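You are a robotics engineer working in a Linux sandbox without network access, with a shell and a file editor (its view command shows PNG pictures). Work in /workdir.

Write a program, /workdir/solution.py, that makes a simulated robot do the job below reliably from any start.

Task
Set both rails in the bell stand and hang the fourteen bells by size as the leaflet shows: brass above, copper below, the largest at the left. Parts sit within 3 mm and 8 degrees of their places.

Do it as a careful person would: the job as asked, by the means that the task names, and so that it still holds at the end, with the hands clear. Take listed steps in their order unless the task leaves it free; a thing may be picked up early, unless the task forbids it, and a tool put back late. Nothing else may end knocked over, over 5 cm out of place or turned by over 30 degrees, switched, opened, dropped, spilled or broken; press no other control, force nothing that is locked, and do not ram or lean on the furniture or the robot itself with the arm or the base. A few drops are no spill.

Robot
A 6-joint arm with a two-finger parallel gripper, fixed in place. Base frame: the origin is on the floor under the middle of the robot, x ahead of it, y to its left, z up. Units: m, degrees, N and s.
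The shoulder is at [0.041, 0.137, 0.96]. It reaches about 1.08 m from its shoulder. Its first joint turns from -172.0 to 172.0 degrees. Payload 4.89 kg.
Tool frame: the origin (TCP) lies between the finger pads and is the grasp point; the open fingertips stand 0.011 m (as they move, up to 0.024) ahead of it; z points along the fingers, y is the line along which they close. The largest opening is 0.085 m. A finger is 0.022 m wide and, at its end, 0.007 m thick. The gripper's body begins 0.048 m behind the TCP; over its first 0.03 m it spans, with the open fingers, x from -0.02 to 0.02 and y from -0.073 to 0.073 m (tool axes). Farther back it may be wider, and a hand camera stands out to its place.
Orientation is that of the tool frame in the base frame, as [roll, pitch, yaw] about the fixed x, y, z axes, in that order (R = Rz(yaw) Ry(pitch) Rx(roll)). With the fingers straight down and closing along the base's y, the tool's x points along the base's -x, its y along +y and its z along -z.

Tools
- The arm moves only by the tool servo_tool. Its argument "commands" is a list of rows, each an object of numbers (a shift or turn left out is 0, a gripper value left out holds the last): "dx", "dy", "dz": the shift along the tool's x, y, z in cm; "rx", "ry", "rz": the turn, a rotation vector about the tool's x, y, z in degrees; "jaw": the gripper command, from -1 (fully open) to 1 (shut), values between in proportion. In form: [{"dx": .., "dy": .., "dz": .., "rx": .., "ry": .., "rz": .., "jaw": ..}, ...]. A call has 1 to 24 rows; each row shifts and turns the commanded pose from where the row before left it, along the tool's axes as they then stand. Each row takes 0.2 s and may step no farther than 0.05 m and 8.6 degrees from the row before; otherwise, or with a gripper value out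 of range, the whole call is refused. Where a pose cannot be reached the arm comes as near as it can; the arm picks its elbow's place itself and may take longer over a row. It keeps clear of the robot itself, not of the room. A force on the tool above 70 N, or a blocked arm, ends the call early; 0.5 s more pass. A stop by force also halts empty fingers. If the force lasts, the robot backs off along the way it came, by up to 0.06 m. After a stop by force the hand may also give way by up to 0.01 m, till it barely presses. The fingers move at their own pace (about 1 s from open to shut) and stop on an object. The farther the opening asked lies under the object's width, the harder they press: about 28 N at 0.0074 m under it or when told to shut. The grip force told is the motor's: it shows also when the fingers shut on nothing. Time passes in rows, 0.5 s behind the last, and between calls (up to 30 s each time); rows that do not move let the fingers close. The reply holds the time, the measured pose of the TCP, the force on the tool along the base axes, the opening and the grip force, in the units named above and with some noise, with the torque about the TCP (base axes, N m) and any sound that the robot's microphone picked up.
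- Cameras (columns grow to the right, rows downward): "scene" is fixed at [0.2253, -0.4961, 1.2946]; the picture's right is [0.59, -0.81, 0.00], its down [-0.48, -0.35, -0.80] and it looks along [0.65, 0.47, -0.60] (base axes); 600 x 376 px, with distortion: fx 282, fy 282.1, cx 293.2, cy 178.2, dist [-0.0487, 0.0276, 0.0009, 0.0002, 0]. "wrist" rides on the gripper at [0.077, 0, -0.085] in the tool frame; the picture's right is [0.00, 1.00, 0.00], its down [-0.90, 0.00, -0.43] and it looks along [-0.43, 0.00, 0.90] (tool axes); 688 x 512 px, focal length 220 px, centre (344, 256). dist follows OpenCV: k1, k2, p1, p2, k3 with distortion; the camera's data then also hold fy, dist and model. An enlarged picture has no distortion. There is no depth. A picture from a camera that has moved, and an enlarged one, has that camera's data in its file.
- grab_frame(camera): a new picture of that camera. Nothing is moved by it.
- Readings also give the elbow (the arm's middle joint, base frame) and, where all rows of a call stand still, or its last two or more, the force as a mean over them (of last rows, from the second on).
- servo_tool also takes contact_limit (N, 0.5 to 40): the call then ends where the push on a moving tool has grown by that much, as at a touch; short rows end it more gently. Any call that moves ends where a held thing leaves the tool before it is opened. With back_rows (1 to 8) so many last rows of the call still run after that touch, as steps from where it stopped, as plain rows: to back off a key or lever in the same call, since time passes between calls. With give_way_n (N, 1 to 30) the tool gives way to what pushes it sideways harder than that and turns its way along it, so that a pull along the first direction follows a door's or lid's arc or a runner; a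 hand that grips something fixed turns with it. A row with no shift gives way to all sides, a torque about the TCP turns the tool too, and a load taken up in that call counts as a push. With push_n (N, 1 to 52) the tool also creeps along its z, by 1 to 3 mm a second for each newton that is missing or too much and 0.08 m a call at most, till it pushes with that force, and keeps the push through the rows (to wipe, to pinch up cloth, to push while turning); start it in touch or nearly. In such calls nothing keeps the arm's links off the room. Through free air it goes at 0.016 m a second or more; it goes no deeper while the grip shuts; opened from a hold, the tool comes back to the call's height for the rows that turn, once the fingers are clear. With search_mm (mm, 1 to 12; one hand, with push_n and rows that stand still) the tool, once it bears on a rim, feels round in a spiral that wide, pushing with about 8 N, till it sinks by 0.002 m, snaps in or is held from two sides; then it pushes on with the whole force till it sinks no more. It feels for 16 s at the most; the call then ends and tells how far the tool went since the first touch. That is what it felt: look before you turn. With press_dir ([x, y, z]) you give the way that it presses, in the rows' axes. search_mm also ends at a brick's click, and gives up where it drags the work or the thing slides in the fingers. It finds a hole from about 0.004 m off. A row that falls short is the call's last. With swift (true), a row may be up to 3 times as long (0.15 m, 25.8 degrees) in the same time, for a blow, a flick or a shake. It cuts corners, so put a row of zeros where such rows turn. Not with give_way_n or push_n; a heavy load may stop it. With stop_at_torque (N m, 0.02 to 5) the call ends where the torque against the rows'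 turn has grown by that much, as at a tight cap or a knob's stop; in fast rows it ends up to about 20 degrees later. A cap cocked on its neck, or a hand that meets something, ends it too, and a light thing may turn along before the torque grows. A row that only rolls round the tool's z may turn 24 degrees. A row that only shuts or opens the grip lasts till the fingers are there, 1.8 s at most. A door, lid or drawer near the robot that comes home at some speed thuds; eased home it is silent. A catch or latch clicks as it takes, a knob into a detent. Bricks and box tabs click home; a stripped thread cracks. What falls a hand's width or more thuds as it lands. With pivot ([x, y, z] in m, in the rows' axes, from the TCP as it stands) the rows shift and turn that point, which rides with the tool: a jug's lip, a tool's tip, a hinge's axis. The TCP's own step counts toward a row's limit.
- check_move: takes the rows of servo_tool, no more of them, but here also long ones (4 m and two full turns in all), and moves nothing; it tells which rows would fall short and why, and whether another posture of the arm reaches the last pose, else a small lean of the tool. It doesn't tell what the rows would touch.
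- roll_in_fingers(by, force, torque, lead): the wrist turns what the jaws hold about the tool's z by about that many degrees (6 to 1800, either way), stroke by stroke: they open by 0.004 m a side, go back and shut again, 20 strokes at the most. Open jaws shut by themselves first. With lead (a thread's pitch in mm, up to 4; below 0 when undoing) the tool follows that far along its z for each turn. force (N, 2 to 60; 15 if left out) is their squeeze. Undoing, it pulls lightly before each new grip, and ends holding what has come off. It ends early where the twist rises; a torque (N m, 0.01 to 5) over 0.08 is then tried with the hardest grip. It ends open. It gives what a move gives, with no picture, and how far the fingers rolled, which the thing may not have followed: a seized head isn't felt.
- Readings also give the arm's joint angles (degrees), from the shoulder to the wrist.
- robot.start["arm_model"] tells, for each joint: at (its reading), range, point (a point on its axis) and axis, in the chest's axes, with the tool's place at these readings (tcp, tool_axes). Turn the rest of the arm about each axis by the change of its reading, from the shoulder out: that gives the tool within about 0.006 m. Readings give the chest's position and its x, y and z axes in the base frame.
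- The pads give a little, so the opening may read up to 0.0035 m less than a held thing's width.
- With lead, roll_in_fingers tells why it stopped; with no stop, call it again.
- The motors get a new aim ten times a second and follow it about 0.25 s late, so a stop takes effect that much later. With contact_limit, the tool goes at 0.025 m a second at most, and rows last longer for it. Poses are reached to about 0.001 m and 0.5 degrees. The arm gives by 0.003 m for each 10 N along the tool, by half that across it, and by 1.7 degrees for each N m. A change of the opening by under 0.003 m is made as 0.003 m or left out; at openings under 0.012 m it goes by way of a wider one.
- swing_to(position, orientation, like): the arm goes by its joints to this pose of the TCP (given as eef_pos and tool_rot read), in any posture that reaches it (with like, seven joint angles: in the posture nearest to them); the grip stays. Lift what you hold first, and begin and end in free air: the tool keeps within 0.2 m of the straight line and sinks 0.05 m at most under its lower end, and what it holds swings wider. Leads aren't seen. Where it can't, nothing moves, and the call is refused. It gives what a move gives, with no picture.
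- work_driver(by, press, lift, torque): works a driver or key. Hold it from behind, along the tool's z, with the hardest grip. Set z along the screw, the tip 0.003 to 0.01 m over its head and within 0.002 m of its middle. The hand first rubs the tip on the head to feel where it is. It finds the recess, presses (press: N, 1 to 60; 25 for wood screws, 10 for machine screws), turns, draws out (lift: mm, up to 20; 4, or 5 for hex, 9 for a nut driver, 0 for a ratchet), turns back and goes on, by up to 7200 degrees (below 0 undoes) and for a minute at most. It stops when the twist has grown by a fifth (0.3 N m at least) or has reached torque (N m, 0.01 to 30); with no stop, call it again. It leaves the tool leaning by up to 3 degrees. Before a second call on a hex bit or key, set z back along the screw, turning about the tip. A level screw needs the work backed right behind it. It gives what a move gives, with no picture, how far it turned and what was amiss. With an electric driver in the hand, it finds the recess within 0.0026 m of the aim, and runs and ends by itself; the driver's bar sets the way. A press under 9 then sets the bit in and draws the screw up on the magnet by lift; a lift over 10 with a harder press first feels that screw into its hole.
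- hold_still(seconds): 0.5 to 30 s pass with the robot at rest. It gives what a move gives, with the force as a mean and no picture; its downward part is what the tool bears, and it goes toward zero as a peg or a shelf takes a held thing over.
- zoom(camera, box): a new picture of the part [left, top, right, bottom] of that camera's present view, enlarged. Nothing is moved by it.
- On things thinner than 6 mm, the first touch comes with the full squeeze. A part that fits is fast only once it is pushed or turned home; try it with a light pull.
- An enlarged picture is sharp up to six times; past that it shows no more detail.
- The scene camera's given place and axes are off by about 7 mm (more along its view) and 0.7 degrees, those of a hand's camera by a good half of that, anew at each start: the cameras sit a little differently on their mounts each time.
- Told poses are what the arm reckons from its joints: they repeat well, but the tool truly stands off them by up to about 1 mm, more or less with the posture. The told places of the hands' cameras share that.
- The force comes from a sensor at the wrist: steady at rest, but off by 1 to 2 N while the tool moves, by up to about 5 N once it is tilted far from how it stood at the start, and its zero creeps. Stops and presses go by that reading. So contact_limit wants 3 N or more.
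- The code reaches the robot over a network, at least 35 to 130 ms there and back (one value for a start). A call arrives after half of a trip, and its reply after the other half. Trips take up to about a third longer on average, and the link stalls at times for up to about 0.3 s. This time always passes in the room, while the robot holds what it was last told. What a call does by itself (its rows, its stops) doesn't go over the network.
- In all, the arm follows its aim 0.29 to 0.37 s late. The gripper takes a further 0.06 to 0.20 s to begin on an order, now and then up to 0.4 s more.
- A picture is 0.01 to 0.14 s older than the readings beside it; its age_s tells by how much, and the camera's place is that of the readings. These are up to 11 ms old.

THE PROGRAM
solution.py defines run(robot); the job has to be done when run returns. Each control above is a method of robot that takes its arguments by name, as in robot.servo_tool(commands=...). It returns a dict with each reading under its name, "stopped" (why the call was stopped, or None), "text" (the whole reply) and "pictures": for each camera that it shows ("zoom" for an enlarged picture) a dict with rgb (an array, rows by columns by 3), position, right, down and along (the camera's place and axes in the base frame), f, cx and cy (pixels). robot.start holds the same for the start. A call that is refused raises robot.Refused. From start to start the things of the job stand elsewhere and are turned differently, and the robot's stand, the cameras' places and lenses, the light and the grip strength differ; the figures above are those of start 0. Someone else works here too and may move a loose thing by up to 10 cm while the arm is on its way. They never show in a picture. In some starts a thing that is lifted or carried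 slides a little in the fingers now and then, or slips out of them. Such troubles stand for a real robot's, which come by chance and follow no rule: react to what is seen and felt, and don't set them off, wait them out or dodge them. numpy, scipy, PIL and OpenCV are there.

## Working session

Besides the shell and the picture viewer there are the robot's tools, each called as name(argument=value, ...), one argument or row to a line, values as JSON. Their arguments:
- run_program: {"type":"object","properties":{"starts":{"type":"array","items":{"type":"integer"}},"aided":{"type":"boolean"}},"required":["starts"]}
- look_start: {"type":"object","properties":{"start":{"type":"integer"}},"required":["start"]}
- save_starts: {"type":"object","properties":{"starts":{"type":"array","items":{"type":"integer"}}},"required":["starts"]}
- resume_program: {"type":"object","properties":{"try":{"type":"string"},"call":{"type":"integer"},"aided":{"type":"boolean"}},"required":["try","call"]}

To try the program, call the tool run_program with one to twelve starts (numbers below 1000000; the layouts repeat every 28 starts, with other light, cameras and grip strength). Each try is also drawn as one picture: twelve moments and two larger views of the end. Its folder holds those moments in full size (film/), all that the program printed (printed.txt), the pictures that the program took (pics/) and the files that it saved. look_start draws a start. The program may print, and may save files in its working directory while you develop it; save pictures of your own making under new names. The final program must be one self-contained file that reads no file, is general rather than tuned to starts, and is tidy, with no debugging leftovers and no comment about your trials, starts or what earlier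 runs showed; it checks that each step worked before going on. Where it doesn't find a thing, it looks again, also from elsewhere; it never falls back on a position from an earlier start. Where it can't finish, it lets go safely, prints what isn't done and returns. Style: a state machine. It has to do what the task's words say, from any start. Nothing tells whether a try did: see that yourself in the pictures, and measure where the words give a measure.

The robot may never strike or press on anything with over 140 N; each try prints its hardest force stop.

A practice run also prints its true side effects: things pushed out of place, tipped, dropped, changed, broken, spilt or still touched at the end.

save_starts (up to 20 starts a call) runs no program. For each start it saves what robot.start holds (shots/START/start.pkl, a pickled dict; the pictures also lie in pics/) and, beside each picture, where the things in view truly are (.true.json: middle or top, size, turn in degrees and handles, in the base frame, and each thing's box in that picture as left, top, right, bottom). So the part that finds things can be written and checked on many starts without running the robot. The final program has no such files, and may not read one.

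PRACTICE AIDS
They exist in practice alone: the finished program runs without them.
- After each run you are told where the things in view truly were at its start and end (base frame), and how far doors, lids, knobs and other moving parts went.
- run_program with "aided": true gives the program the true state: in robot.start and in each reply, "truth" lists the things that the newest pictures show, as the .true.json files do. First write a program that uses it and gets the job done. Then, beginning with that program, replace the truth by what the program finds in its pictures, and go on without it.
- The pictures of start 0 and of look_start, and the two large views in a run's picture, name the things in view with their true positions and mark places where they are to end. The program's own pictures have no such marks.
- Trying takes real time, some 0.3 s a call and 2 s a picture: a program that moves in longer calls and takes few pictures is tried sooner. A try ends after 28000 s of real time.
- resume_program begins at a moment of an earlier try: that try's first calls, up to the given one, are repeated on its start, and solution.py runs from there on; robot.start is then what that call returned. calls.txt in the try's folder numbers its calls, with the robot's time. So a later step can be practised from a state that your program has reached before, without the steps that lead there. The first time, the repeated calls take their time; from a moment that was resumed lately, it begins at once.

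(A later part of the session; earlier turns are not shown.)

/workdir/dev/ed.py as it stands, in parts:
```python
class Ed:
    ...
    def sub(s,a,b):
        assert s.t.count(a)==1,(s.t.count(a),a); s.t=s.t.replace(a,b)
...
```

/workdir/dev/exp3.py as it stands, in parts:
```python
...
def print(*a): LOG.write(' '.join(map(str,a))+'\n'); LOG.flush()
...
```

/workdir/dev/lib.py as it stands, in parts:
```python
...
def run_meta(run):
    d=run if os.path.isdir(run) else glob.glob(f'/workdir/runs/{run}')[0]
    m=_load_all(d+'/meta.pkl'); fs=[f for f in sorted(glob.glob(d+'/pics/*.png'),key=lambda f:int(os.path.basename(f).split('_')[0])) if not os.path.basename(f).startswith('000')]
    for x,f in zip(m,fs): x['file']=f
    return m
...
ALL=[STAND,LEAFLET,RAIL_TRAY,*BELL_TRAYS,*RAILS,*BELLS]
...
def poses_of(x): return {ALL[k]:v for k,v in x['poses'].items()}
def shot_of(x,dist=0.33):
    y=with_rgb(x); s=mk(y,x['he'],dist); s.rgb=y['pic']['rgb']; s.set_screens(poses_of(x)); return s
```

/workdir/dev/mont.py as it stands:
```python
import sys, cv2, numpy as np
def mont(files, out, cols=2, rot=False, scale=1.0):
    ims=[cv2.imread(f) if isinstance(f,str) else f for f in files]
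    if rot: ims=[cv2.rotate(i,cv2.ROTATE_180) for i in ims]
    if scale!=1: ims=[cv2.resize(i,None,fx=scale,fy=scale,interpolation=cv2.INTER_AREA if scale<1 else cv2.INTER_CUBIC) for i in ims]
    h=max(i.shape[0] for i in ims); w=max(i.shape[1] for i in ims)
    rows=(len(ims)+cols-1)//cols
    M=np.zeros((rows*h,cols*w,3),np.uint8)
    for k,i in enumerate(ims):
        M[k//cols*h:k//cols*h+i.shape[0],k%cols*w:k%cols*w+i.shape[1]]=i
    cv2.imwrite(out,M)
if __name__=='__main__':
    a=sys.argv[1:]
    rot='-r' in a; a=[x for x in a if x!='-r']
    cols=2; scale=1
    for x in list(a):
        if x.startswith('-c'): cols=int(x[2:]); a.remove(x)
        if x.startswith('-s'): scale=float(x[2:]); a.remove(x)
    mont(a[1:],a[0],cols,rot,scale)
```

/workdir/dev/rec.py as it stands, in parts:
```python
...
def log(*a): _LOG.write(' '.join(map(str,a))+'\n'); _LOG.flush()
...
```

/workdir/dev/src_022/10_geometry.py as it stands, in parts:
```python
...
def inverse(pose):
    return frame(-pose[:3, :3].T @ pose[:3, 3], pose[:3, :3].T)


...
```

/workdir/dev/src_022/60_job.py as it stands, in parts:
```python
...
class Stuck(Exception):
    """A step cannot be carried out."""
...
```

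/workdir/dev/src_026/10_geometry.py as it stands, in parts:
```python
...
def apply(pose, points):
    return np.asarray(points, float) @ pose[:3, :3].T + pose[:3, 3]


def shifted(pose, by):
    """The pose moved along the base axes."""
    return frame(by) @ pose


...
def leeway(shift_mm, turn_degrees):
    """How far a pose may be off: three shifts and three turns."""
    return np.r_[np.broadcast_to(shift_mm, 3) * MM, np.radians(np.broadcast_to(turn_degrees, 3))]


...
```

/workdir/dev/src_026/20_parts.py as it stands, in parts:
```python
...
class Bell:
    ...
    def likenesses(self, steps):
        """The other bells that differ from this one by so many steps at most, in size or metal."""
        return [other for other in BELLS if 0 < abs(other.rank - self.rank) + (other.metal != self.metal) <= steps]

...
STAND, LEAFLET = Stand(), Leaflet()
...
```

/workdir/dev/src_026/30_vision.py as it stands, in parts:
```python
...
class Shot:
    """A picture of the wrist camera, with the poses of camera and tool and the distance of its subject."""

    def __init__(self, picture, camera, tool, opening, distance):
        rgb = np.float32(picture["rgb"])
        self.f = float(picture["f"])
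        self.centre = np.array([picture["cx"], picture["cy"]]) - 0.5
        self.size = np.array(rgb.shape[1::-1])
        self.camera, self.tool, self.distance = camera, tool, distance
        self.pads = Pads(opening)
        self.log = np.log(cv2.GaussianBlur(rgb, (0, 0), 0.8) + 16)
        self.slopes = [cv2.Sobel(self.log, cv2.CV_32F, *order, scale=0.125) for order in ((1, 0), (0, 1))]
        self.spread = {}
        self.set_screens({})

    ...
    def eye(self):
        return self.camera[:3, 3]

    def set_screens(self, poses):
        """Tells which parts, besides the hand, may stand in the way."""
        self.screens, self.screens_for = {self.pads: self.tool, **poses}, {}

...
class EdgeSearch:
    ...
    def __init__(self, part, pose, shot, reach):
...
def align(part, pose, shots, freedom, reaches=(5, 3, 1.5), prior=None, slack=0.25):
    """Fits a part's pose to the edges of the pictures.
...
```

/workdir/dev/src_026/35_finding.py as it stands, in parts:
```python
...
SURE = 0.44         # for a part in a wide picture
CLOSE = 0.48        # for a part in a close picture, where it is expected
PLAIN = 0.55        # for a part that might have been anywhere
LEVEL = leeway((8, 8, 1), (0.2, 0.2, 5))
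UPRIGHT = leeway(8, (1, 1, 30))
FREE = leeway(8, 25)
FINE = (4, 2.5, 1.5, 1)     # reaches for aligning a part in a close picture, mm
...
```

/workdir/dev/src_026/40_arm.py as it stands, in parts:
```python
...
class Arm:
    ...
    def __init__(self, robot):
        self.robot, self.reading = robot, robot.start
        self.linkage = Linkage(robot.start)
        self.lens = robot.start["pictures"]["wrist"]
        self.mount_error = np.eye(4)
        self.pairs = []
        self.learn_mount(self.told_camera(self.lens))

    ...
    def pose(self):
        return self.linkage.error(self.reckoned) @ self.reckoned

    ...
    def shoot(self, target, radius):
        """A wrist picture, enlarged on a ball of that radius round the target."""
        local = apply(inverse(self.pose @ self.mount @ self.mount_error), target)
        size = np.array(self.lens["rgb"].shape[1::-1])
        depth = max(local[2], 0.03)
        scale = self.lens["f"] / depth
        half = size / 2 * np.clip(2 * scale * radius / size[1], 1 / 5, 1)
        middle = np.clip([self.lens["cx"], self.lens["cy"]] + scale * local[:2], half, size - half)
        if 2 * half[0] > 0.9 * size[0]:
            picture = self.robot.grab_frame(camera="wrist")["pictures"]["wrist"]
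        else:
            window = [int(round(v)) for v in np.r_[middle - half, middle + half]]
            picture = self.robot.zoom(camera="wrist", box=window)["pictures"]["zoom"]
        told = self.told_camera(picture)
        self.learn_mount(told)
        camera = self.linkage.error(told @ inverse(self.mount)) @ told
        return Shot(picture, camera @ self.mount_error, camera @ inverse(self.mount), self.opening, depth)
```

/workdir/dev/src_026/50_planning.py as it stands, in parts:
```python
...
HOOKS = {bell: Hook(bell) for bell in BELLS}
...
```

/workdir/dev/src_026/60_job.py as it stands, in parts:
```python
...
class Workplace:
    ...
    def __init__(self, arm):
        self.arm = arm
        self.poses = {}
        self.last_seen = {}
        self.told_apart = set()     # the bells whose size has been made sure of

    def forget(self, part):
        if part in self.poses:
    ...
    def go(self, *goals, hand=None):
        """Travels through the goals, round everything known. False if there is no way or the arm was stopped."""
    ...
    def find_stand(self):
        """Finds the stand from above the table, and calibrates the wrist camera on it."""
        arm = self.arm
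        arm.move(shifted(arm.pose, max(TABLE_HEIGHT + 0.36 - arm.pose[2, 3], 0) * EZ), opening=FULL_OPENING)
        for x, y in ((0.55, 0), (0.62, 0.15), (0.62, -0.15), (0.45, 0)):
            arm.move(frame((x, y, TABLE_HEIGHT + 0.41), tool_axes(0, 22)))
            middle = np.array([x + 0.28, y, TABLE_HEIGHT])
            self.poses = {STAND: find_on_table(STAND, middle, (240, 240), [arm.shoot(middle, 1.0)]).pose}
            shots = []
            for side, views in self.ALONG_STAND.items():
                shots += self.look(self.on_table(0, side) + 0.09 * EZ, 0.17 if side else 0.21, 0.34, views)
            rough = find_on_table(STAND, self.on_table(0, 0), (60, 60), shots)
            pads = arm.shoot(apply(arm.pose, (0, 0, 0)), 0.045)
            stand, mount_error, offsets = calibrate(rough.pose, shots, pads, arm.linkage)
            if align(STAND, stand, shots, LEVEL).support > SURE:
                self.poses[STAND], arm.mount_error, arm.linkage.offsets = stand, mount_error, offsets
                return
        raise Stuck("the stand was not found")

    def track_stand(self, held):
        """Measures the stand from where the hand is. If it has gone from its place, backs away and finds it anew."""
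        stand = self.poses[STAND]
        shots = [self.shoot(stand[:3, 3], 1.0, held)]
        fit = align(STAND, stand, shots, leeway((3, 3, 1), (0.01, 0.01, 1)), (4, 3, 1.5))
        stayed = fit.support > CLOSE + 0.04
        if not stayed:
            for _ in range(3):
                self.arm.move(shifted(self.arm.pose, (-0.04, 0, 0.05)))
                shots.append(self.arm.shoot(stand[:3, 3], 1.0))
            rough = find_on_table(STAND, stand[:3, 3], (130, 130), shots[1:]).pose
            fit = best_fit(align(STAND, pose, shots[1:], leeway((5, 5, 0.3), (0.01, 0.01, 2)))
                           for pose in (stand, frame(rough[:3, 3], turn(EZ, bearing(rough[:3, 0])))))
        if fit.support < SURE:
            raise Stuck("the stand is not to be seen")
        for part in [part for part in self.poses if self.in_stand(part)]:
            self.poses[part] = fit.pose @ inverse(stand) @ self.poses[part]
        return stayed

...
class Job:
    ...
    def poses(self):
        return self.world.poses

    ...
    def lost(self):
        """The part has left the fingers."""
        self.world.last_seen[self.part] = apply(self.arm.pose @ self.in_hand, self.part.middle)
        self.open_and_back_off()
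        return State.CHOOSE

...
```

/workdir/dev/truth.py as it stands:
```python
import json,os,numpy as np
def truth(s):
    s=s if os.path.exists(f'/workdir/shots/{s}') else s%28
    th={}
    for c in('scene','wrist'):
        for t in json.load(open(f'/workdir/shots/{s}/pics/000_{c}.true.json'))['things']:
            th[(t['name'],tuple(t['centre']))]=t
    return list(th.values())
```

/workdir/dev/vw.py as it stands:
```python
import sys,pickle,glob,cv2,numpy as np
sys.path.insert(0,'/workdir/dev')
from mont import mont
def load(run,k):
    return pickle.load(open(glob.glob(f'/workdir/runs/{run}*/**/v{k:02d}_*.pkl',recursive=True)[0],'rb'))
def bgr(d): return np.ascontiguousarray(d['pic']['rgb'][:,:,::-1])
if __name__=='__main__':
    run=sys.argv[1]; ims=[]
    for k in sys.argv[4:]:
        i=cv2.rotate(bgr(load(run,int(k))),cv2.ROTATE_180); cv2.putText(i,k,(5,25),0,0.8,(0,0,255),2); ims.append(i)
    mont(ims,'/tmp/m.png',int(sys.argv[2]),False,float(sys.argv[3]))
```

View /tmp/v.png

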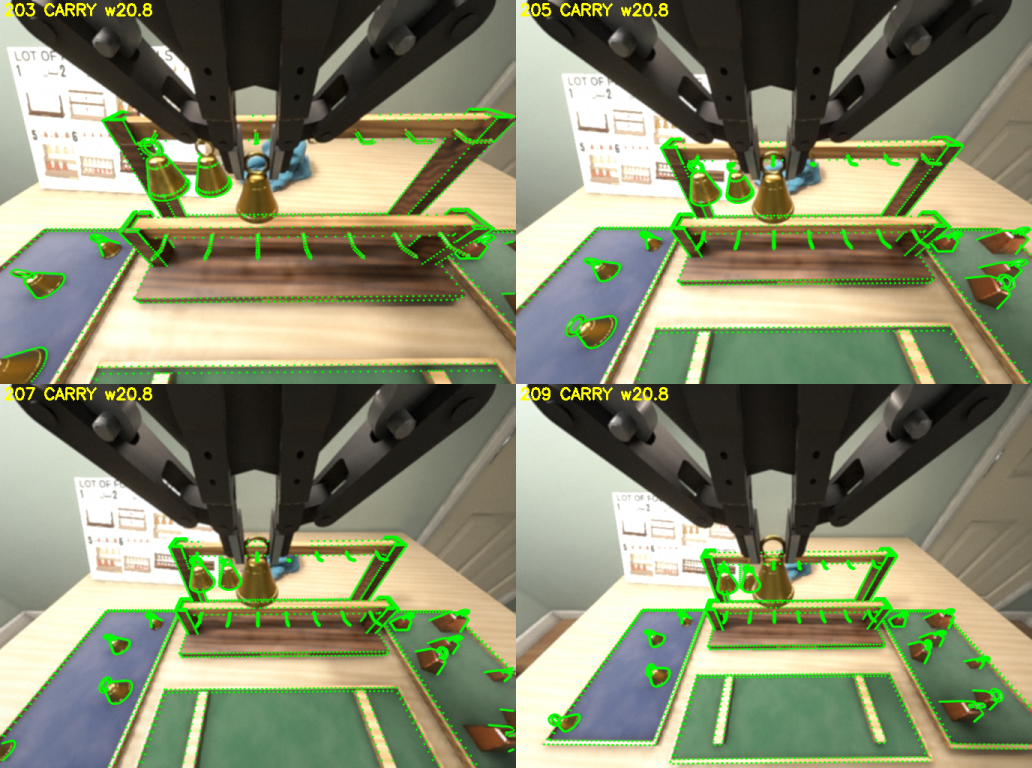

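```bash
cd /workdir && cat > dev/t50.py <<'E'
import glob,re,numpy as np
rows=[]
for d in sorted(glob.glob('runs/02[3-9]_start*')+glob.glob('runs/03*_start*')):
    try: L=open(d+'/log.txt').read()
    except: continue
    def g(p): return np.array([float(x) for x in re.findall(p,L)]+[np.nan])
    fs=g(r'find_stand \d+ the stand sup (\S+)'); ts=g(r'track_stand \d+ the stand sup (\S+)')
    cr=g(r'confirm \d+ a rail sup (\S+)'); cb=g(r'confirm \d+ \w+ bell \d sup (\S+)')
    mr=g(r'polish measure_rail \d+ a rail sup (\S+)'); mb=g(r'polish measure_bell \d+ \w+ bell \d sup (\S+)')
    ir={}
    for c,s in re.findall(r'in_hand (\d+) a rail sup (\S+)',L): ir[c]=max(ir.get(c,0),float(s))
    ib={}
    for c,s in re.findall(r'in_hand (\d+) \w+ bell \d sup (\S+)',L): ib[c]=max(ib.get(c,0),float(s))
    rt=g(r'on_table the rail tray (\S+)'); bt=g(r'on_table a bell tray (\S+)'); lf=g(r'on_table the leaflet (\S+)')
    rows.append((fs[0],'%-16s fs %.2f ts %.2f/%.2f | rail conf %.2f meas %.2f hand %.2f | bell conf %.2f/%.2f meas %.2f/%.2f hand %.2f/%.2f | rt %.2f bt %.2f lf %.2f'%(d[5:],fs[0],np.nanmin(ts),np.nanmedian(ts),np.nanmin(cr),np.nanmin(mr),min(ir.values()),np.nanpercentile(cb,10),np.nanmedian(cb),np.nanmin(mb),np.nanmedian(mb),min(ib.values()),np.median(list(ib.values())),rt[0],np.nanmin(bt),np.nanmax(lf))))
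for _,r in sorted(rows): print(r)
E
python dev/t50.py; grep -l FOLLOWED runs/0*/log.txt
```

```text
026_start1003    fs 0.54 ts 0.49/0.53 | rail conf 0.57 meas 0.62 hand 0.53 | bell conf 0.58/0.64 meas 0.50/0.59 hand 0.58/0.70 | rt 0.44 bt 0.59 lf 0.65
023_start100     fs 0.56 ts 0.53/0.58 | rail conf 0.62 meas 0.65 hand 0.59 | bell conf 0.62/0.72 meas 0.54/0.61 hand 0.63/0.73 | rt 0.42 bt 0.41 lf 0.79
024_start117     fs 0.57 ts 0.54/0.59 | rail conf 0.63 meas 0.68 hand 0.57 | bell conf 0.62/0.71 meas 0.50/0.62 hand 0.63/0.73 | rt 0.46 bt 0.58 lf 0.78
025_start146     fs 0.57 ts 0.52/0.57 | rail conf 0.29 meas 0.67 hand 0.56 | bell conf 0.61/0.70 meas 0.53/0.61 hand 0.61/0.72 | rt 0.40 bt 0.60 lf 0.78
026_start1011    fs 0.57 ts 0.53/0.57 | rail conf 0.61 meas 0.64 hand 0.57 | bell conf 0.59/0.67 meas 0.50/0.60 hand 0.61/0.71 | rt 0.40 bt 0.50 lf 0.78
023_start107     fs 0.58 ts 0.55/0.58 | rail conf 0.61 meas 0.67 hand 0.54 | bell conf 0.63/0.67 meas 0.52/0.61 hand 0.63/0.73 | rt 0.47 bt 0.61 lf 0.79
025_start125     fs 0.60 ts 0.56/0.59 | rail conf 0.53 meas 0.69 hand 0.50 | bell conf 0.62/0.68 meas 0.55/0.64 hand 0.62/0.74 | rt 0.29 bt 0.63 lf 0.81
026_start1006    fs 0.60 ts 0.54/0.60 | rail conf 0.52 meas 0.67 hand 0.60 | bell conf 0.60/0.67 meas 0.53/0.63 hand 0.57/0.73 | rt 0.26 bt 0.62 lf 0.76
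023_start111     fs 0.61 ts 0.57/0.61 | rail conf 0.63 meas 0.67 hand 0.60 | bell conf 0.63/0.67 meas 0.55/0.64 hand 0.66/0.74 | rt 0.42 bt 0.60 lf 0.79
024_start116     fs 0.61 ts 0.58/0.60 | rail conf 0.63 meas 0.69 hand 0.59 | bell conf 0.62/0.71 meas 0.53/0.65 hand 0.59/0.74 | rt 0.43 bt 0.33 lf 0.76
025_start124     fs 0.61 ts 0.58/0.61 | rail conf 0.62 meas 0.68 hand 0.59 | bell conf 0.61/0.68 meas 0.54/0.65 hand 0.64/0.73 | rt 0.44 bt 0.65 lf 0.72
023_start104     fs 0.62 ts 0.59/0.61 | rail conf 0.66 meas 0.70 hand 0.60 | bell conf 0.61/0.69 meas 0.53/0.65 hand 0.64/0.73 | rt 0.45 bt 0.58 lf 0.80
025_start135     fs 0.62 ts 0.59/0.60 | rail conf 0.65 meas 0.69 hand 0.59 | bell conf 0.62/0.69 meas 0.55/0.64 hand 0.63/0.74 | rt 0.50 bt 0.66 lf 0.75
023_start109     fs 0.63 ts 0.60/0.63 | rail conf 0.67 meas 0.70 hand 0.59 | bell conf 0.62/0.71 meas 0.55/0.66 hand 0.66/0.74 | rt 0.47 bt 0.67 lf 0.76
024_start115     fs 0.63 ts 0.60/0.63 | rail conf 0.66 meas 0.71 hand 0.62 | bell conf 0.61/0.71 meas 0.54/0.66 hand 0.66/0.74 | rt 0.44 bt 0.33 lf 0.81
024_start122     fs 0.63 ts 0.59/0.64 | rail conf 0.60 meas 0.70 hand 0.63 | bell conf 0.59/0.66 meas 0.55/0.65 hand 0.62/0.75 | rt 0.35 bt 0.65 lf 0.82
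026_start1004    fs 0.63 ts 0.59/0.63 | rail conf 0.67 meas 0.69 hand 0.59 | bell conf 0.63/0.70 meas 0.55/0.66 hand 0.60/0.74 | rt 0.43 bt 0.65 lf 0.82
026_start1008    fs 0.63 ts 0.59/0.62 | rail conf 0.65 meas 0.69 hand 0.61 | bell conf 0.61/0.68 meas 0.54/0.64 hand 0.65/0.74 | rt 0.44 bt 0.64 lf 0.82
025_start133     fs 0.64 ts 0.60/0.64 | rail conf 0.63 meas 0.69 hand 0.63 | bell conf 0.59/0.67 meas 0.54/0.65 hand 0.65/0.75 | rt 0.41 bt 0.40 lf 0.77
026_start1010    fs 0.64 ts 0.58/0.64 | rail conf 0.65 meas 0.70 hand 0.64 | bell conf 0.59/0.70 meas 0.54/0.66 hand 0.66/0.74 | rt 0.48 bt 0.64 lf 0.83
024_start113     fs 0.65 ts 0.45/0.65 | rail conf 0.66 meas 0.71 hand 0.64 | bell conf 0.64/0.72 meas 0.57/0.67 hand 0.60/0.73 | rt 0.47 bt 0.67 lf 0.77
024_start118     fs 0.65 ts 0.61/0.67 | rail conf 0.64 meas 0.71 hand 0.61 | bell conf 0.60/0.69 meas 0.55/0.65 hand 0.64/0.74 | rt 0.46 bt 0.65 lf 0.77
025_start126     fs 0.65 ts 0.62/0.65 | rail conf 0.66 meas 0.71 hand 0.65 | bell conf 0.60/0.72 meas 0.57/0.67 hand 0.60/0.76 | rt 0.45 bt 0.61 lf 0.76
025_start127     fs 0.65 ts 0.61/0.64 | rail conf 0.67 meas 0.70 hand 0.63 | bell conf 0.62/0.74 meas 0.56/0.66 hand 0.64/0.74 | rt 0.44 bt 0.60 lf 0.83
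025_start141     fs 0.65 ts 0.62/0.66 | rail conf 0.69 meas 0.71 hand 0.65 | bell conf 0.61/0.72 meas 0.55/0.68 hand 0.64/0.74 | rt 0.46 bt 0.57 lf 0.82
026_start1009    fs 0.65 ts 0.59/0.64 | rail conf 0.68 meas 0.71 hand 0.64 | bell conf 0.62/0.67 meas 0.57/0.67 hand 0.66/0.74 | rt 0.46 bt 0.60 lf 0.79
023_start102     fs 0.66 ts 0.57/0.64 | rail conf 0.65 meas 0.69 hand 0.63 | bell conf 0.59/0.66 meas 0.59/0.67 hand 0.62/0.75 | rt 0.46 bt 0.65 lf 0.76
023_start103     fs 0.66 ts 0.62/0.67 | rail conf 0.68 meas 0.71 hand 0.63 | bell conf 0.62/0.68 meas 0.56/0.68 hand 0.66/0.76 | rt 0.46 bt 0.68 lf 0.81
024_start119     fs 0.66 ts 0.61/0.66 | rail conf 0.66 meas 0.71 hand 0.65 | bell conf 0.62/0.68 meas 0.55/0.66 hand 0.67/0.76 | rt 0.48 bt 0.61 lf 0.84
024_start120     fs 0.66 ts 0.60/0.65 | rail conf 0.71 meas 0.70 hand 0.67 | bell conf 0.63/0.72 meas 0.57/0.67 hand 0.66/0.74 | rt 0.47 bt 0.67 lf 0.80
024_start121     fs 0.66 ts 0.62/0.68 | rail conf 0.69 meas 0.71 hand 0.67 | bell conf 0.62/0.70 meas 0.56/0.67 hand 0.68/0.76 | rt 0.50 bt 0.34 lf 0.82
024_start123     fs 0.66 ts 0.61/0.65 | rail conf 0.68 meas 0.71 hand 0.65 | bell conf 0.61/0.69 meas 0.58/0.66 hand 0.64/0.74 | rt 0.49 bt 0.68 lf 0.83
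025_start149     fs 0.66 ts 0.63/0.67 | rail conf 0.71 meas 0.70 hand 0.67 | bell conf 0.63/0.71 meas 0.56/0.66 hand 0.67/0.75 | rt 0.49 bt 0.63 lf 0.82
025_start151     fs 0.66 ts 0.62/0.66 | rail conf 0.69 meas 0.71 hand 0.66 | bell conf 0.60/0.70 meas 0.56/0.66 hand 0.64/0.76 | rt 0.47 bt 0.47 lf 0.82
026_start1000    fs 0.66 ts 0.63/0.67 | rail conf 0.70 meas 0.71 hand 0.65 | bell conf 0.62/0.74 meas 0.57/0.68 hand 0.64/0.76 | rt 0.47 bt 0.67 lf 0.76
026_start1001    fs 0.66 ts 0.60/0.64 | rail conf 0.68 meas 0.70 hand 0.65 | bell conf 0.61/0.66 meas 0.55/0.65 hand 0.65/0.73 | rt 0.41 bt 0.64 lf 0.78
026_start1002    fs 0.66 ts 0.62/0.66 | rail conf 0.67 meas 0.71 hand 0.63 | bell conf 0.62/0.69 meas 0.60/0.66 hand 0.65/0.76 | rt 0.48 bt 0.67 lf 0.78
023_start105     fs 0.67 ts 0.62/0.67 | rail conf 0.68 meas 0.39 hand 0.65 | bell conf 0.64/0.70 meas 0.55/0.67 hand 0.67/0.76 | rt 0.45 bt 0.68 lf 0.82
023_start106     fs 0.67 ts 0.63/0.67 | rail conf 0.67 meas 0.71 hand 0.68 | bell conf 0.59/0.66 meas 0.59/0.68 hand 0.67/0.76 | rt 0.48 bt 0.67 lf 0.83
024_start114     fs 0.67 ts 0.61/0.68 | rail conf 0.65 meas 0.70 hand 0.64 | bell conf 0.62/0.69 meas 0.59/0.68 hand 0.63/0.74 | rt 0.50 bt 0.64 lf 0.82
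026_start1005    fs 0.67 ts 0.65/0.69 | rail conf 0.71 meas 0.70 hand 0.66 | bell conf 0.63/0.70 meas 0.59/0.68 hand 0.67/0.76 | rt 0.49 bt 0.68 lf 0.74
026_start1007    fs 0.67 ts 0.62/0.65 | rail conf 0.67 meas 0.71 hand 0.68 | bell conf 0.63/0.70 meas 0.58/0.67 hand 0.66/0.76 | rt 0.46 bt 0.67 lf 0.83
023_start108     fs 0.68 ts 0.63/0.68 | rail conf 0.69 meas 0.70 hand 0.65 | bell conf 0.65/0.71 meas 0.58/0.68 hand 0.67/0.75 | rt 0.45 bt 0.70 lf 0.75
023_start110     fs 0.68 ts 0.63/0.68 | rail conf 0.71 meas 0.69 hand 0.68 | bell conf 0.63/0.69 meas 0.57/0.68 hand 0.67/0.77 | rt 0.49 bt 0.67 lf 0.83
024_start112     fs 0.68 ts 0.64/0.69 | rail conf 0.68 meas 0.70 hand 0.67 | bell conf 0.65/0.71 meas 0.57/0.69 hand 0.68/0.76 | rt 0.47 bt 0.67 lf 0.81
025_start130     fs 0.68 ts 0.60/0.67 | rail conf 0.69 meas 0.69 hand 0.65 | bell conf 0.61/0.72 meas 0.58/0.68 hand 0.67/0.76 | rt 0.46 bt 0.70 lf 0.83
023_start101     fs 0.69 ts 0.67/0.70 | rail conf 0.72 meas 0.70 hand 0.68 | bell conf 0.65/0.70 meas 0.59/0.70 hand 0.66/0.77 | rt 0.46 bt 0.65 lf 0.80
025_start147     fs 0.70 ts 0.66/0.69 | rail conf 0.71 meas 0.70 hand 0.66 | bell conf 0.62/0.67 meas 0.59/0.68 hand 0.67/0.76 | rt 0.45 bt 0.67 lf 0.86
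runs/011_start25/log.txt
runs/021_start26/log.txt
runs/022_start3/log.txt
runs/022_start4/log.txt
runs/024_start113/log.txt
runs/026_start1003/log.txt
```

```bash
cd /workdir && for r in 025_start125 026_start1006 024_start116 024_start115 024_start121 024_start122 025_start133 023_start100; do echo $r; grep -m9 "on_table" runs/$r/log.txt | tail -n +3; done; grep -n "measure_rail" runs/023_start105/log.txt | head; sed -n 38,60p runs/025_start146/log.txt | cut -c1-140
```

```text
025_start125
    on_table the leaflet 0.81 (0.8820 0.3683 0.7420 | -0 -0 10)
    on_table a bell tray 0.63 (0.6339 -0.3200 0.7415 | -0 0 3)
    on_table a bell tray 0.64 (0.6365 0.4016 0.7411 | -0 -0 -4)
    on_table the rail tray 0.29 (0.5467 0.0419 0.7413 | 0 -0 1)
    on_table the rail tray 0.43 (0.5491 0.0419 0.7409 | -0 -0 1)
    on_table the rail tray 0.55 (0.5488 0.0419 0.7402 | 0 -0 1)
    on_table a bell tray 0.64 (0.6363 0.4014 0.7413 | -0 -0 -4)
026_start1006
    on_table the leaflet 0.76 (0.9291 0.3202 0.7407 | -0 -0 -4)
    on_table a bell tray 0.64 (0.6836 -0.4145 0.7404 | 0 0 0)
    on_table a bell tray 0.62 (0.6865 0.3017 0.7405 | -0 0 -2)
    on_table the rail tray 0.26 (0.5848 -0.0681 0.7406 | 0 0 -1)
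    on_table the rail tray 0.43 (0.5870 -0.0681 0.7404 | 0 -0 -0)
024_start116
    on_table the leaflet 0.76 (1.0788 0.3505 0.7419 | -0 -0 -5)
    on_table a bell tray 0.66 (0.8367 -0.3646 0.7414 | -0 -0 0)
    on_table a bell tray 0.33 (0.8452 0.3416 0.7409 | -0 0 1)
    on_table a bell tray 0.63 (0.8453 0.3393 0.7414 | -0 0 2)
    on_table the rail tray 0.43 (0.7344 -0.0183 0.7412 | 0 -0 1)
024_start115
    on_table the leaflet 0.81 (0.9261 0.2763 0.7382 | -0 -0 -0)
    on_table a bell tray 0.33 (0.6822 -0.4121 0.7393 | 0 0 -1)
    on_table a bell tray 0.61 (0.6824 -0.4148 0.7385 | 0 0 -0)
    on_table a bell tray 0.67 (0.6845 0.3055 0.7387 | -0 0 6)
    on_table the rail tray 0.44 (0.5909 -0.0752 0.7394 | 0 -0 1)
024_start121
    on_table the leaflet 0.82 (0.9424 0.3060 0.7407 | -0 0 -10)
    on_table a bell tray 0.64 (0.6581 -0.4143 0.7409 | 0 0 -3)
    on_table a bell tray 0.34 (0.6827 0.2931 0.7411 | -0 0 -1)
    on_table the rail tray 0.50 (0.5971 -0.0548 0.7408 | 0 0 2)
024_start122
    on_table the leaflet 0.82 (0.9531 0.3410 0.7390 | -0 0 2)
    on_table a bell tray 0.65 (0.7313 -0.3653 0.7398 | -0 0 -0)
    on_table a bell tray 0.68 (0.7353 0.3559 0.7393 | -0 -0 -4)
    on_table the rail tray 0.35 (0.6466 -0.0178 0.7398 | -0 0 3)
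    on_table a bell tray 0.66 (0.7348 0.3559 0.7396 | -0 -0 -4)
025_start133
    on_table the leaflet 0.77 (0.9409 0.2731 0.7416 | -0 0 14)
    on_table a bell tray 0.60 (0.6797 -0.4153 0.7415 | -0 0 -2)
    on_table a bell tray 0.65 (0.6824 0.2928 0.7412 | -0 0 -1)
    on_table the rail tray 0.41 (0.5966 -0.0485 0.7411 | 0 0 -5)
    on_table a bell tray 0.40 (0.6828 0.2961 0.7403 | -0 0 -1)
023_start100
    on_table the leaflet 0.79 (0.9401 0.3919 0.7380 | -0 0 10)
    on_table a bell tray 0.41 (0.7105 -0.3209 0.7419 | 0 -0 1)
    on_table a bell tray 0.63 (0.6802 0.3838 0.7383 | -0 0 4)
    on_table the rail tray 0.42 (0.5796 0.0287 0.7400 | -0 -0 0)
    on_table a bell tray 0.43 (0.7106 -0.3210 0.7420 | 0 -0 1)
53:    polish measure_rail 57 a rail sup 0.39 (0.8346 -0.0586 0.9474 | 3 3 1) 
54:    measure_rail 57 the stand sup 0.63 [-0.0 -0.4 0.4 | 0.1 -0.0 -0.0] 
57:    polish measure_rail 63 a rail sup 0.41 (0.8345 -0.0588 0.9488 | 3 -1 1) 
58:    measure_rail 63 the stand sup 0.63 [-0.0 -0.5 0.2 | 0.1 -0.0 -0.0] 
98:    polish measure_rail 88 a rail sup 0.73 (0.8362 -0.0584 0.9368 | 0 -2 0) 
99:    measure_rail 88 the stand sup 0.65 [-0.7 1.0 0.1 | -0.0 -0.0 -0.3] 
111:    polish measure_rail 107 a rail sup 0.70 (0.7702 -0.0573 0.8369 | 0 -1 0) 
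112:    measure_rail 107 the stand sup 0.67 [-0.1 -0.3 -0.0 | -0.0 -0.1 0.1] 
    found the rail tray (0.6989 0.0400 0.7401 | 0 0 0) 
    found a rail (0.7460 0.0400 0.7693 | 0 -0 0) 
    found a rail (0.6534 0.0054 0.7689 | 2 -25 -5) 
PICK a rail call 38 t 65.5 real 205 cpu 34
    confirm 41 a rail sup 0.56 [0.0 -0.5 0.1 | -0.2 -0.5 -0.1] 
    grasp cost 5.2 final True w 59.2/58.6 (-0.0254 -0.0280 -0.0109 | 0 -10 0) CARRY
CARRY a rail call 44 t 91.1 real 223 cpu 34
    track_stand 46 the stand sup 0.55 [-0.3 0.0 0.2 | 0.0 0.0 0.1] 
SEAT a rail call 46 t 94.4 real 228 cpu 34
    in_hand 47 a rail sup 0.56 [0.7 -0.1 -0.6 | 0.3 -1.6 0.5] 
RELEASE a rail call 49 t 100.2 real 234 cpu 34
CHECK a rail call 51 t 103.5 real 236 cpu 34
    polish measure_rail 57 a rail sup 0.67 (0.9360 0.0405 0.9376 | 0 -3 0) 
    measure_rail 57 the stand sup 0.56 [-0.2 0.0 0.2 | 0.1 0.1 -0.0] 
    checked a rail (True, '[-0.1 0.8 0.9 | 0.0 -3.0 -0.0]')
PICK a rail call 57 t 110.0 real 243 cpu 35
    confirm 60 a rail sup 0.29 [0.5 -0.4 0.7 | -0.6 -0.2 0.0] 
    grasp cost 5.2 final True w 59.2/58.6 (-0.0254 -0.0280 -0.0109 | 0 -10 0) CHOOSE
SEARCH a rail call 60 t 114.8 real 247 cpu 35
    refresh 66 the stand sup 0.56 [0.7 0.2 -0.9 | 0.0 0.1 -0.1] 
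    refresh 66 the rail tray sup 0.36 [1.7 -0.6 -0.0 | -0.0 0.0 0.3] 
    on_table the rail tray 0.47 (0.7010 0.0346 0.7397 | 0 0 0)
    polish find_rails 66 a rail sup 0.51 (0.7480 0.0347 0.7691 | -0 -0 0) 
```

```bash
cd /workdir && cat > dev/t51.py <<'E'
# true and false supports with a slope gain
exec(open('/workdir/dev/lib.py').read())
import re
rng=np.random.default_rng(0)
def odds(p): return p/(1-p)
for run in sys.argv[1:]:
    m=run_meta(run); fs=float(re.findall(r'find_stand \d+ the stand sup (\S+)',open(f'runs/{run}/log.txt').read())[0])
    for gain in sorted({1,max(1,odds(0.63)/odds(fs))}):
        R={k:[] for k in('standT','standF','handT','handF','confT','confRival','confF','hungT','hungF')}
        for x in m:
            if x['tag'] not in('CARRY','HANG','PICK','CHECK') or x['part'] is None: continue
            part=ALL[x['part']]
            if not isinstance(part,Bell) or (x['part']%2 and x['tag']!='CARRY'): continue
            s=shot_of(x); s.slopes=[np.float32(gain)*v for v in s.slopes]; P=poses_of(x)
            if x['tag']=='CARRY' and len(R['standT'])<6 and np.linalg.norm(s.tool[:3,3]-apply(HOOKS[part].pose(P),(0,0,0)))<0.07:
                s.set_screens({**P,part:s.tool@x['in_hand']})
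                fr=leeway((3, 3, 1), (0.01, 0.01, 1))
                R['standT'].append(align(STAND,P[STAND],[s],fr,(4,3,1.5)).support)
                for d in((0.015,0,0),(0,0.015,0),(0,-0.03,0)): R['standF'].append(align(STAND,shifted(P[STAND],d),[s],fr,(4,3,1.5)).support)
            if x['tag']=='HANG':
                fr=leeway((1,1,4),5); p=s.tool@x['in_hand']
                R['handT'].append(align(part,p,[s],fr,FINE).support)
                for d in((0,0.012,0),(0,-0.02,-0.01)): R['handF'].append(align(part,shifted(p,d),[s],fr,FINE).support)
            if x['tag']=='CHECK':
                fr=leeway(6,(3,3,20)); p=P[part]
                f=align(part,p,[s],fr); R['hungT'].append(f.support)
                R['confRival'].append(max(align(o,f.pose,[s],fr,FINE).support for o in part.likenesses(1))-f.support)
                for d in((0,-0.028,0),(0,-0.05,0)): R['hungF'].append(align(part,shifted(p,d),[s],fr).support)
        print('%-14s fs %.2f gain %.2f '%(run,fs,gain)+' '.join('%s %.2f/%.2f'%(k,np.median(v),(min if k.endswith('T') else max)(v)) for k,v in R.items() if v),flush=True)
E
export OMP_NUM_THREADS=1; (python dev/t51.py 026_start1003 023_start100 025_start146 024_start112 > /tmp/a.txt 2>&1 &  python dev/t51.py 026_start1011 024_start117 023_start107 025_start147 023_start109 > /tmp/b.txt 2>&1; wait); cat /tmp/a.txt /tmp/b.txt
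```

```text
026_start1003  fs 0.54 gain 1.00 standT 0.52/0.51 standF 0.23/0.27 handT 0.69/0.58 handF 0.19/0.31 confRival -0.20/-0.15 hungT 0.62/0.58 hungF 0.16/0.34
026_start1003  fs 0.54 gain 1.45 standT 0.55/0.54 standF 0.25/0.29 handT 0.74/0.64 handF 0.23/0.35 confRival -0.20/-0.11 hungT 0.66/0.62 hungF 0.19/0.38
023_start100   fs 0.56 gain 1.00 standT 0.56/0.53 standF 0.24/0.34 handT 0.74/0.63 handF 0.20/0.31 confRival -0.18/-0.14 hungT 0.66/0.58 hungF 0.17/0.33
023_start100   fs 0.56 gain 1.34 standT 0.59/0.55 standF 0.26/0.37 handT 0.77/0.67 handF 0.24/0.34 confRival -0.18/-0.15 hungT 0.69/0.62 hungF 0.19/0.34
025_start146   fs 0.57 gain 1.00 standT 0.58/0.55 standF 0.22/0.35 handT 0.72/0.61 handF 0.18/0.27 confRival -0.19/-0.17 hungT 0.65/0.58 hungF 0.15/0.23
025_start146   fs 0.57 gain 1.28 standT 0.60/0.57 standF 0.23/0.37 handT 0.75/0.65 handF 0.20/0.29 confRival -0.20/-0.17 hungT 0.67/0.61 hungF 0.17/0.26
024_start112   fs 0.68 gain 1.00 standT 0.68/0.64 standF 0.26/0.35 handT 0.76/0.68 handF 0.20/0.39 confRival -0.20/-0.13 hungT 0.71/0.65 hungF 0.17/0.26
026_start1011  fs 0.57 gain 1.00 standT 0.56/0.53 standF 0.21/0.32 handT 0.72/0.63 handF 0.21/0.27 confRival -0.19/-0.14 hungT 0.65/0.60 hungF 0.16/0.21
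026_start1011  fs 0.57 gain 1.28 standT 0.59/0.55 standF 0.22/0.35 handT 0.74/0.67 handF 0.22/0.29 confRival -0.19/-0.13 hungT 0.68/0.63 hungF 0.17/0.24
024_start117   fs 0.57 gain 1.00 standT 0.59/0.57 standF 0.26/0.36 handT 0.72/0.63 handF 0.24/0.34 confRival -0.16/-0.11 hungT 0.67/0.58 hungF 0.20/0.27
024_start117   fs 0.57 gain 1.28 standT 0.61/0.59 standF 0.27/0.38 handT 0.75/0.67 handF 0.27/0.37 confRival -0.15/-0.11 hungT 0.69/0.62 hungF 0.22/0.30
023_start107   fs 0.58 gain 1.00 standT 0.58/0.56 standF 0.23/0.36 handT 0.73/0.63 handF 0.19/0.28 confRival -0.19/-0.18 hungT 0.66/0.58 hungF 0.15/0.23
023_start107   fs 0.58 gain 1.23 standT 0.60/0.58 standF 0.24/0.37 handT 0.75/0.66 handF 0.21/0.29 confRival -0.19/-0.17 hungT 0.68/0.61 hungF 0.16/0.25
025_start147   fs 0.70 gain 1.00 standT 0.68/0.66 standF 0.23/0.31 handT 0.76/0.68 handF 0.21/0.31 confRival -0.21/-0.15 hungT 0.70/0.65 hungF 0.16/0.23
023_start109   fs 0.63 gain 1.00 standT 0.62/0.61 standF 0.25/0.33 handT 0.74/0.66 handF 0.19/0.29 confRival -0.19/-0.15 hungT 0.68/0.63 hungF 0.16/0.24
```

```bash
cd /workdir && cat > dev/t52.py <<'E'
import glob,re,numpy as np
rows=[]
for d in sorted(glob.glob('runs/01[6-9]_start*')+glob.glob('runs/02[0-9]_start*')+glob.glob('runs/03*_start*')):
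    try: L=open(d+'/log.txt').read(); fs=float(re.findall(r'find_stand \d+ the stand sup (\S+)',L)[0])
    except: continue
    b={}
    for c,n,s,x,y in re.findall(r'polish identify (\d+) (\w+ bell \d) sup (\S+) \(\S+ \S+ \S+ \| (\S+) (\S+)',L):
        if float(s)>b.get(c,(0,))[0]: b[c]=(float(s),n[0]+n[-1],'f' if abs(float(x))+abs(float(y))>25 else '')
    r={}
    for c,s,x,ro in re.findall(r'polish find_rails (\d+) a rail sup (\S+) \((\S+) \S+ \S+ \| (\S+)',L.split('found the stand')[0]):
        if abs(float(ro))>100: r[c]=max(r.get(c,0),float(s))
    rows.append((fs,d[5:],'railF %.2f'%max([0,*r.values()]),' '.join('%s%s:%.2f'%(n,f,s) for s,n,f in sorted(b.values())[:7])))
for r in sorted(rows):
    if r[3]: print(*r)
E
python dev/t52.py; grep -n "in_hand .* a rail" runs/025_start125/log.txt | head -20
```

```text
0.54 026_start1003 railF 0.41 b2f:0.57 c4:0.61 c5:0.61 c5:0.61 c5:0.61 c4:0.63 c3:0.64
0.56 023_start100 railF 0.42 c4:0.58
0.57 025_start146 railF 0.00 b3:0.74
0.58 023_start107 railF 0.41 c4:0.64 c4f:0.67 b3:0.74
0.59 019_start17 railF 0.39 c2:0.60 b2f:0.62 c7:0.62 c7f:0.63 c7f:0.63 c7f:0.63 c7f:0.64
0.59 019_start20 railF 0.41 c7:0.57 c2f:0.58 b1f:0.61 c2f:0.61 c6:0.62 b5f:0.63 b1f:0.64
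0.59 022_start17 railF 0.44 b1f:0.56 b1f:0.56 b2f:0.64 c3:0.65 c4:0.65 c4:0.65 b6f:0.66
0.61 023_start111 railF 0.43 c4:0.65 c4f:0.65 c4f:0.66
0.62 023_start104 railF 0.44 b5f:0.65 c1:0.68 b5:0.75
0.62 025_start135 railF 0.44 b3:0.65
0.63 022_start9 railF 0.45 c5f:0.36 c7:0.60 b3f:0.66 b6f:0.66 c6:0.66 c5:0.67 b4f:0.68
0.63 023_start109 railF 0.45 b3:0.76
0.63 026_start1004 railF 0.45 b4f:0.66 b4:0.74 b5:0.76
0.64 022_start14 railF 0.48 b6:0.16 c6:0.24 b3f:0.36 c6f:0.41 c7:0.60 c7:0.60 b2f:0.64
0.64 025_start133 railF 0.00 c1:0.66
0.65 019_start26 railF 0.48 b6f:0.55 b6f:0.55 b6f:0.56 b6f:0.56 b6f:0.56 b6f:0.56 c2f:0.58
0.65 019_start6 railF 0.00 c6:0.61 b3f:0.65 c5:0.66 b1f:0.67 b3f:0.67 c6f:0.67 b6f:0.68
0.65 024_start113 railF 0.46 b7f:0.70 b7f:0.70 b7:0.71 b7f:0.72 b7:0.73 b7f:0.73
0.65 024_start118 railF 0.00 b3:0.75
0.65 025_start126 railF 0.47 b1f:0.64 b1:0.74
0.65 025_start127 railF 0.44 c1:0.60 b6f:0.68 b6:0.73 b7:0.77
0.65 025_start141 railF 0.43 c6:0.64 c6:0.66 b6f:0.67 b6f:0.69 b6:0.75
0.65 026_start1009 railF 0.47 c5:0.39 c6f:0.64 c5:0.65 c5f:0.65 c6:0.66 b5f:0.67 c5f:0.68
0.66 022_start4 railF 0.42 c4:0.13 c5f:0.37 b7f:0.62 b7f:0.63 c4f:0.63 c6:0.63 b7f:0.64
0.66 023_start102 railF 0.45 b7f:0.68 b7:0.76
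0.66 023_start103 railF 0.43 c1:0.68 c3:0.68
0.66 024_start120 railF 0.46 c1:0.70
0.66 026_start1001 railF 0.00 c7f:0.64 c7:0.66 c1:0.69 b1:0.73 b2:0.73
0.67 022_start13 railF 0.50 b3f:0.63 b3f:0.64 c4:0.66 c5:0.66 b2f:0.67 c3:0.71 b6f:0.73
0.67 026_start1005 railF 0.44 c1:0.69 b3:0.75
0.68 019_start25 railF 0.44 c7f:0.63 c5:0.65 c6f:0.65 c4f:0.66 b6f:0.67 c4:0.68 c6:0.68
0.68 022_start3 railF 0.44 b2f:0.67 b3f:0.67 b7f:0.67 c2f:0.67 c4:0.67 b3f:0.68 c3:0.68
0.68 023_start108 railF 0.47 b7f:0.70 b7f:0.70 b7:0.75
0.68 025_start130 railF 0.46 b7f:0.69 b7:0.76
0.69 019_start18 railF 0.46 c2f:0.34 c7:0.35 b6f:0.61 b6f:0.61 b6f:0.61 b6f:0.62 c2f:0.62
0.69 022_start7 railF 0.43 c4f:0.42 b6f:0.55 b3f:0.59 b3f:0.63 c5:0.65 c5:0.66 c4:0.67
0.7 022_start24 railF 0.47 b7f:0.42 b6f:0.69 b6f:0.69 b6f:0.70 c2:0.70 c3:0.70 c3:0.71
71:    in_hand 68 a rail sup 0.46 [-0.1 -0.3 -0.3 | -0.1 -0.8 -0.3] 
72:    in_hand 68 a rail sup 0.46 [-0.7 -0.2 -0.1 | -0.0 0.6 -0.1] 
73:    in_hand 68 a rail sup 0.47 [0.4 -0.4 -0.1 | -0.1 -0.5 -0.2] 
74:    in_hand 68 a rail sup 0.49 [0.2 -0.1 -0.2 | -0.2 0.5 -0.3] 
75:    in_hand 68 a rail sup 0.50 [-0.9 -0.5 0.4 | 0.1 0.2 -0.4] 
76:    in_hand 68 a rail sup 0.50 [0.1 -0.4 0.4 | 0.0 -0.8 -0.2] 
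88:    in_hand 87 a rail sup 0.60 [-0.3 -0.3 -0.1 | -0.1 -0.9 -0.1] 
```

```bash
cd /workdir && grep -B2 -h FOLLOWED runs/021_start26/log.txt runs/022_start3/log.txt runs/022_start4/log.txt runs/024_start113/log.txt | cut -c1-100; grep -h "find_stand" runs/021_start26/log.txt runs/022_start3/log.txt runs/022_start4/log.txt runs/024_start113/log.txt
PYTHONPATH=dev python - <<'E'
from ed import Ed
with Ed('src/30_vision.py') as e:
    e.sub('''    def __init__(self, picture, camera, tool, opening, distance):''','''    def __init__(self, picture, camera, tool, opening, distance, gain=1.0):''')
    e.sub('''*order, scale=0.125)''','''*order, scale=gain / 8)''')
with Ed('src/35_finding.py') as e:
    e.sub('''PLAIN = 0.55        # for a part that might have been anywhere
''','''PLAIN = 0.55        # for a part that might have been anywhere

SHARP = 0.63        # the stand's support with a sharp camera; a softer one has its edges amplified
''')
with Ed('src/40_arm.py') as e:
    e.sub('''        self.mount_error = np.eye(4)
''','''        self.mount_error, self.edge_gain = np.eye(4), 1.0
''')
    e.sub('''        return Shot(picture, camera @ self.mount_error, camera @ inverse(self.mount), self.opening, depth)''',
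'''        tool = camera @ inverse(self.mount)
        return Shot(picture, camera @ self.mount_error, tool, self.opening, depth, self.edge_gain)''')
with Ed('src/60_job.py') as e:
    e.sub('''        self.told_apart = set()     # the bells whose size has been made sure of
''','''        self.told_apart = set()     # the bells whose size has been made sure of
        self.stand_support = None   # how plainly this camera shows the stand
''')
    e.sub('''            if align(STAND, stand, shots, LEVEL).support > SURE:
                self.poses[STAND], arm.mount_error, arm.linkage.offsets = stand, mount_error, offsets
''','''            self.stand_support = align(STAND, stand, shots, LEVEL).support
            if self.stand_support > SURE:
                self.poses[STAND], arm.mount_error, arm.linkage.offsets = stand, mount_error, offsets
                arm.edge_gain = float(np.clip((SHARP / self.stand_support) ** 3, 1, 2))
''')
    e.sub('''        stayed = fit.support > CLOSE + 0.04''','''        stayed = fit.support > 0.82 * self.stand_support''')
    e.sub('''        if fit.support < SURE:
            raise Stuck("the stand is not to be seen")''','''        if fit.support < 0.68 * self.stand_support:
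            raise Stuck("the stand is not to be seen")''')
    e.sub('''        """The part has left the fingers."""
        self.world.last_seen''','''        """The part has left the fingers, or is stuck and has to be let go."""
        print(f"{self.part.name} {'is stuck' if self.arm.holding else 'has slipped out of the fingers'}")
        self.world.last_seen''')
E
cat dev/build.sh; dev/build.sh; awk 'length>120' src/*.py
```

```text
    track_stand 66 the stand sup 0.36 [-2.0 1.0 -0.3 | 0.0 0.0 -0.4] 
    on_table the stand 0.59 (0.7806 -0.0593 0.7392 | 0 0 -2)
    FOLLOWED (0.7806 -0.0592 0.7395 | -0 0 -2)
--
    track_stand 596 the stand sup 0.20 [1.2 -1.2 -0.0 | -0.0 0.0 0.2] 
    on_table the stand 0.56 (0.8137 -0.0572 0.7413 | 0 -0 -4)
    FOLLOWED (0.8137 -0.0572 0.7413 | 0 -0 -4)
--
    track_stand 1478 the stand sup 0.09 [-0.4 0.5 -0.1 | 0.0 0.0 0.0] 
    on_table the stand 0.56 (0.9395 0.1807 0.7393 | 0 0 -11)
    FOLLOWED (0.9395 0.1807 0.7393 | 0 0 -11)
--
    track_stand 446 the stand sup 0.45 [1.1 0.1 0.2 | -0.0 0.0 0.2] 
    on_table the stand 0.53 (0.8015 -0.0233 0.7394 | 0 -0 0)
    FOLLOWED (0.8014 -0.0233 0.7394 | 0 -0 0)
    find_stand 16 the stand sup 0.68 [-0.1 -0.0 0.0 | 0.0 0.0 -0.0] 
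    find_stand 16 the stand sup 0.66 [0.0 -0.1 -0.0 | -0.0 -0.0 -0.0] 
    find_stand 16 the stand sup 0.65 [0.1 -0.1 -0.0 | -0.0 -0.0 -0.0] 
#!/bin/sh
# dev/build.sh [final | extra dev files]
cd /workdir
if [ "$1" = final ]; then cat src/[0-9]*.py > solution.py; else cat src/[0-9]*.py dev/rec.py "$@" > solution.py; fi
python -m py_compile solution.py && wc -l solution.py; rm -rf __pycache__
2066 solution.py
```

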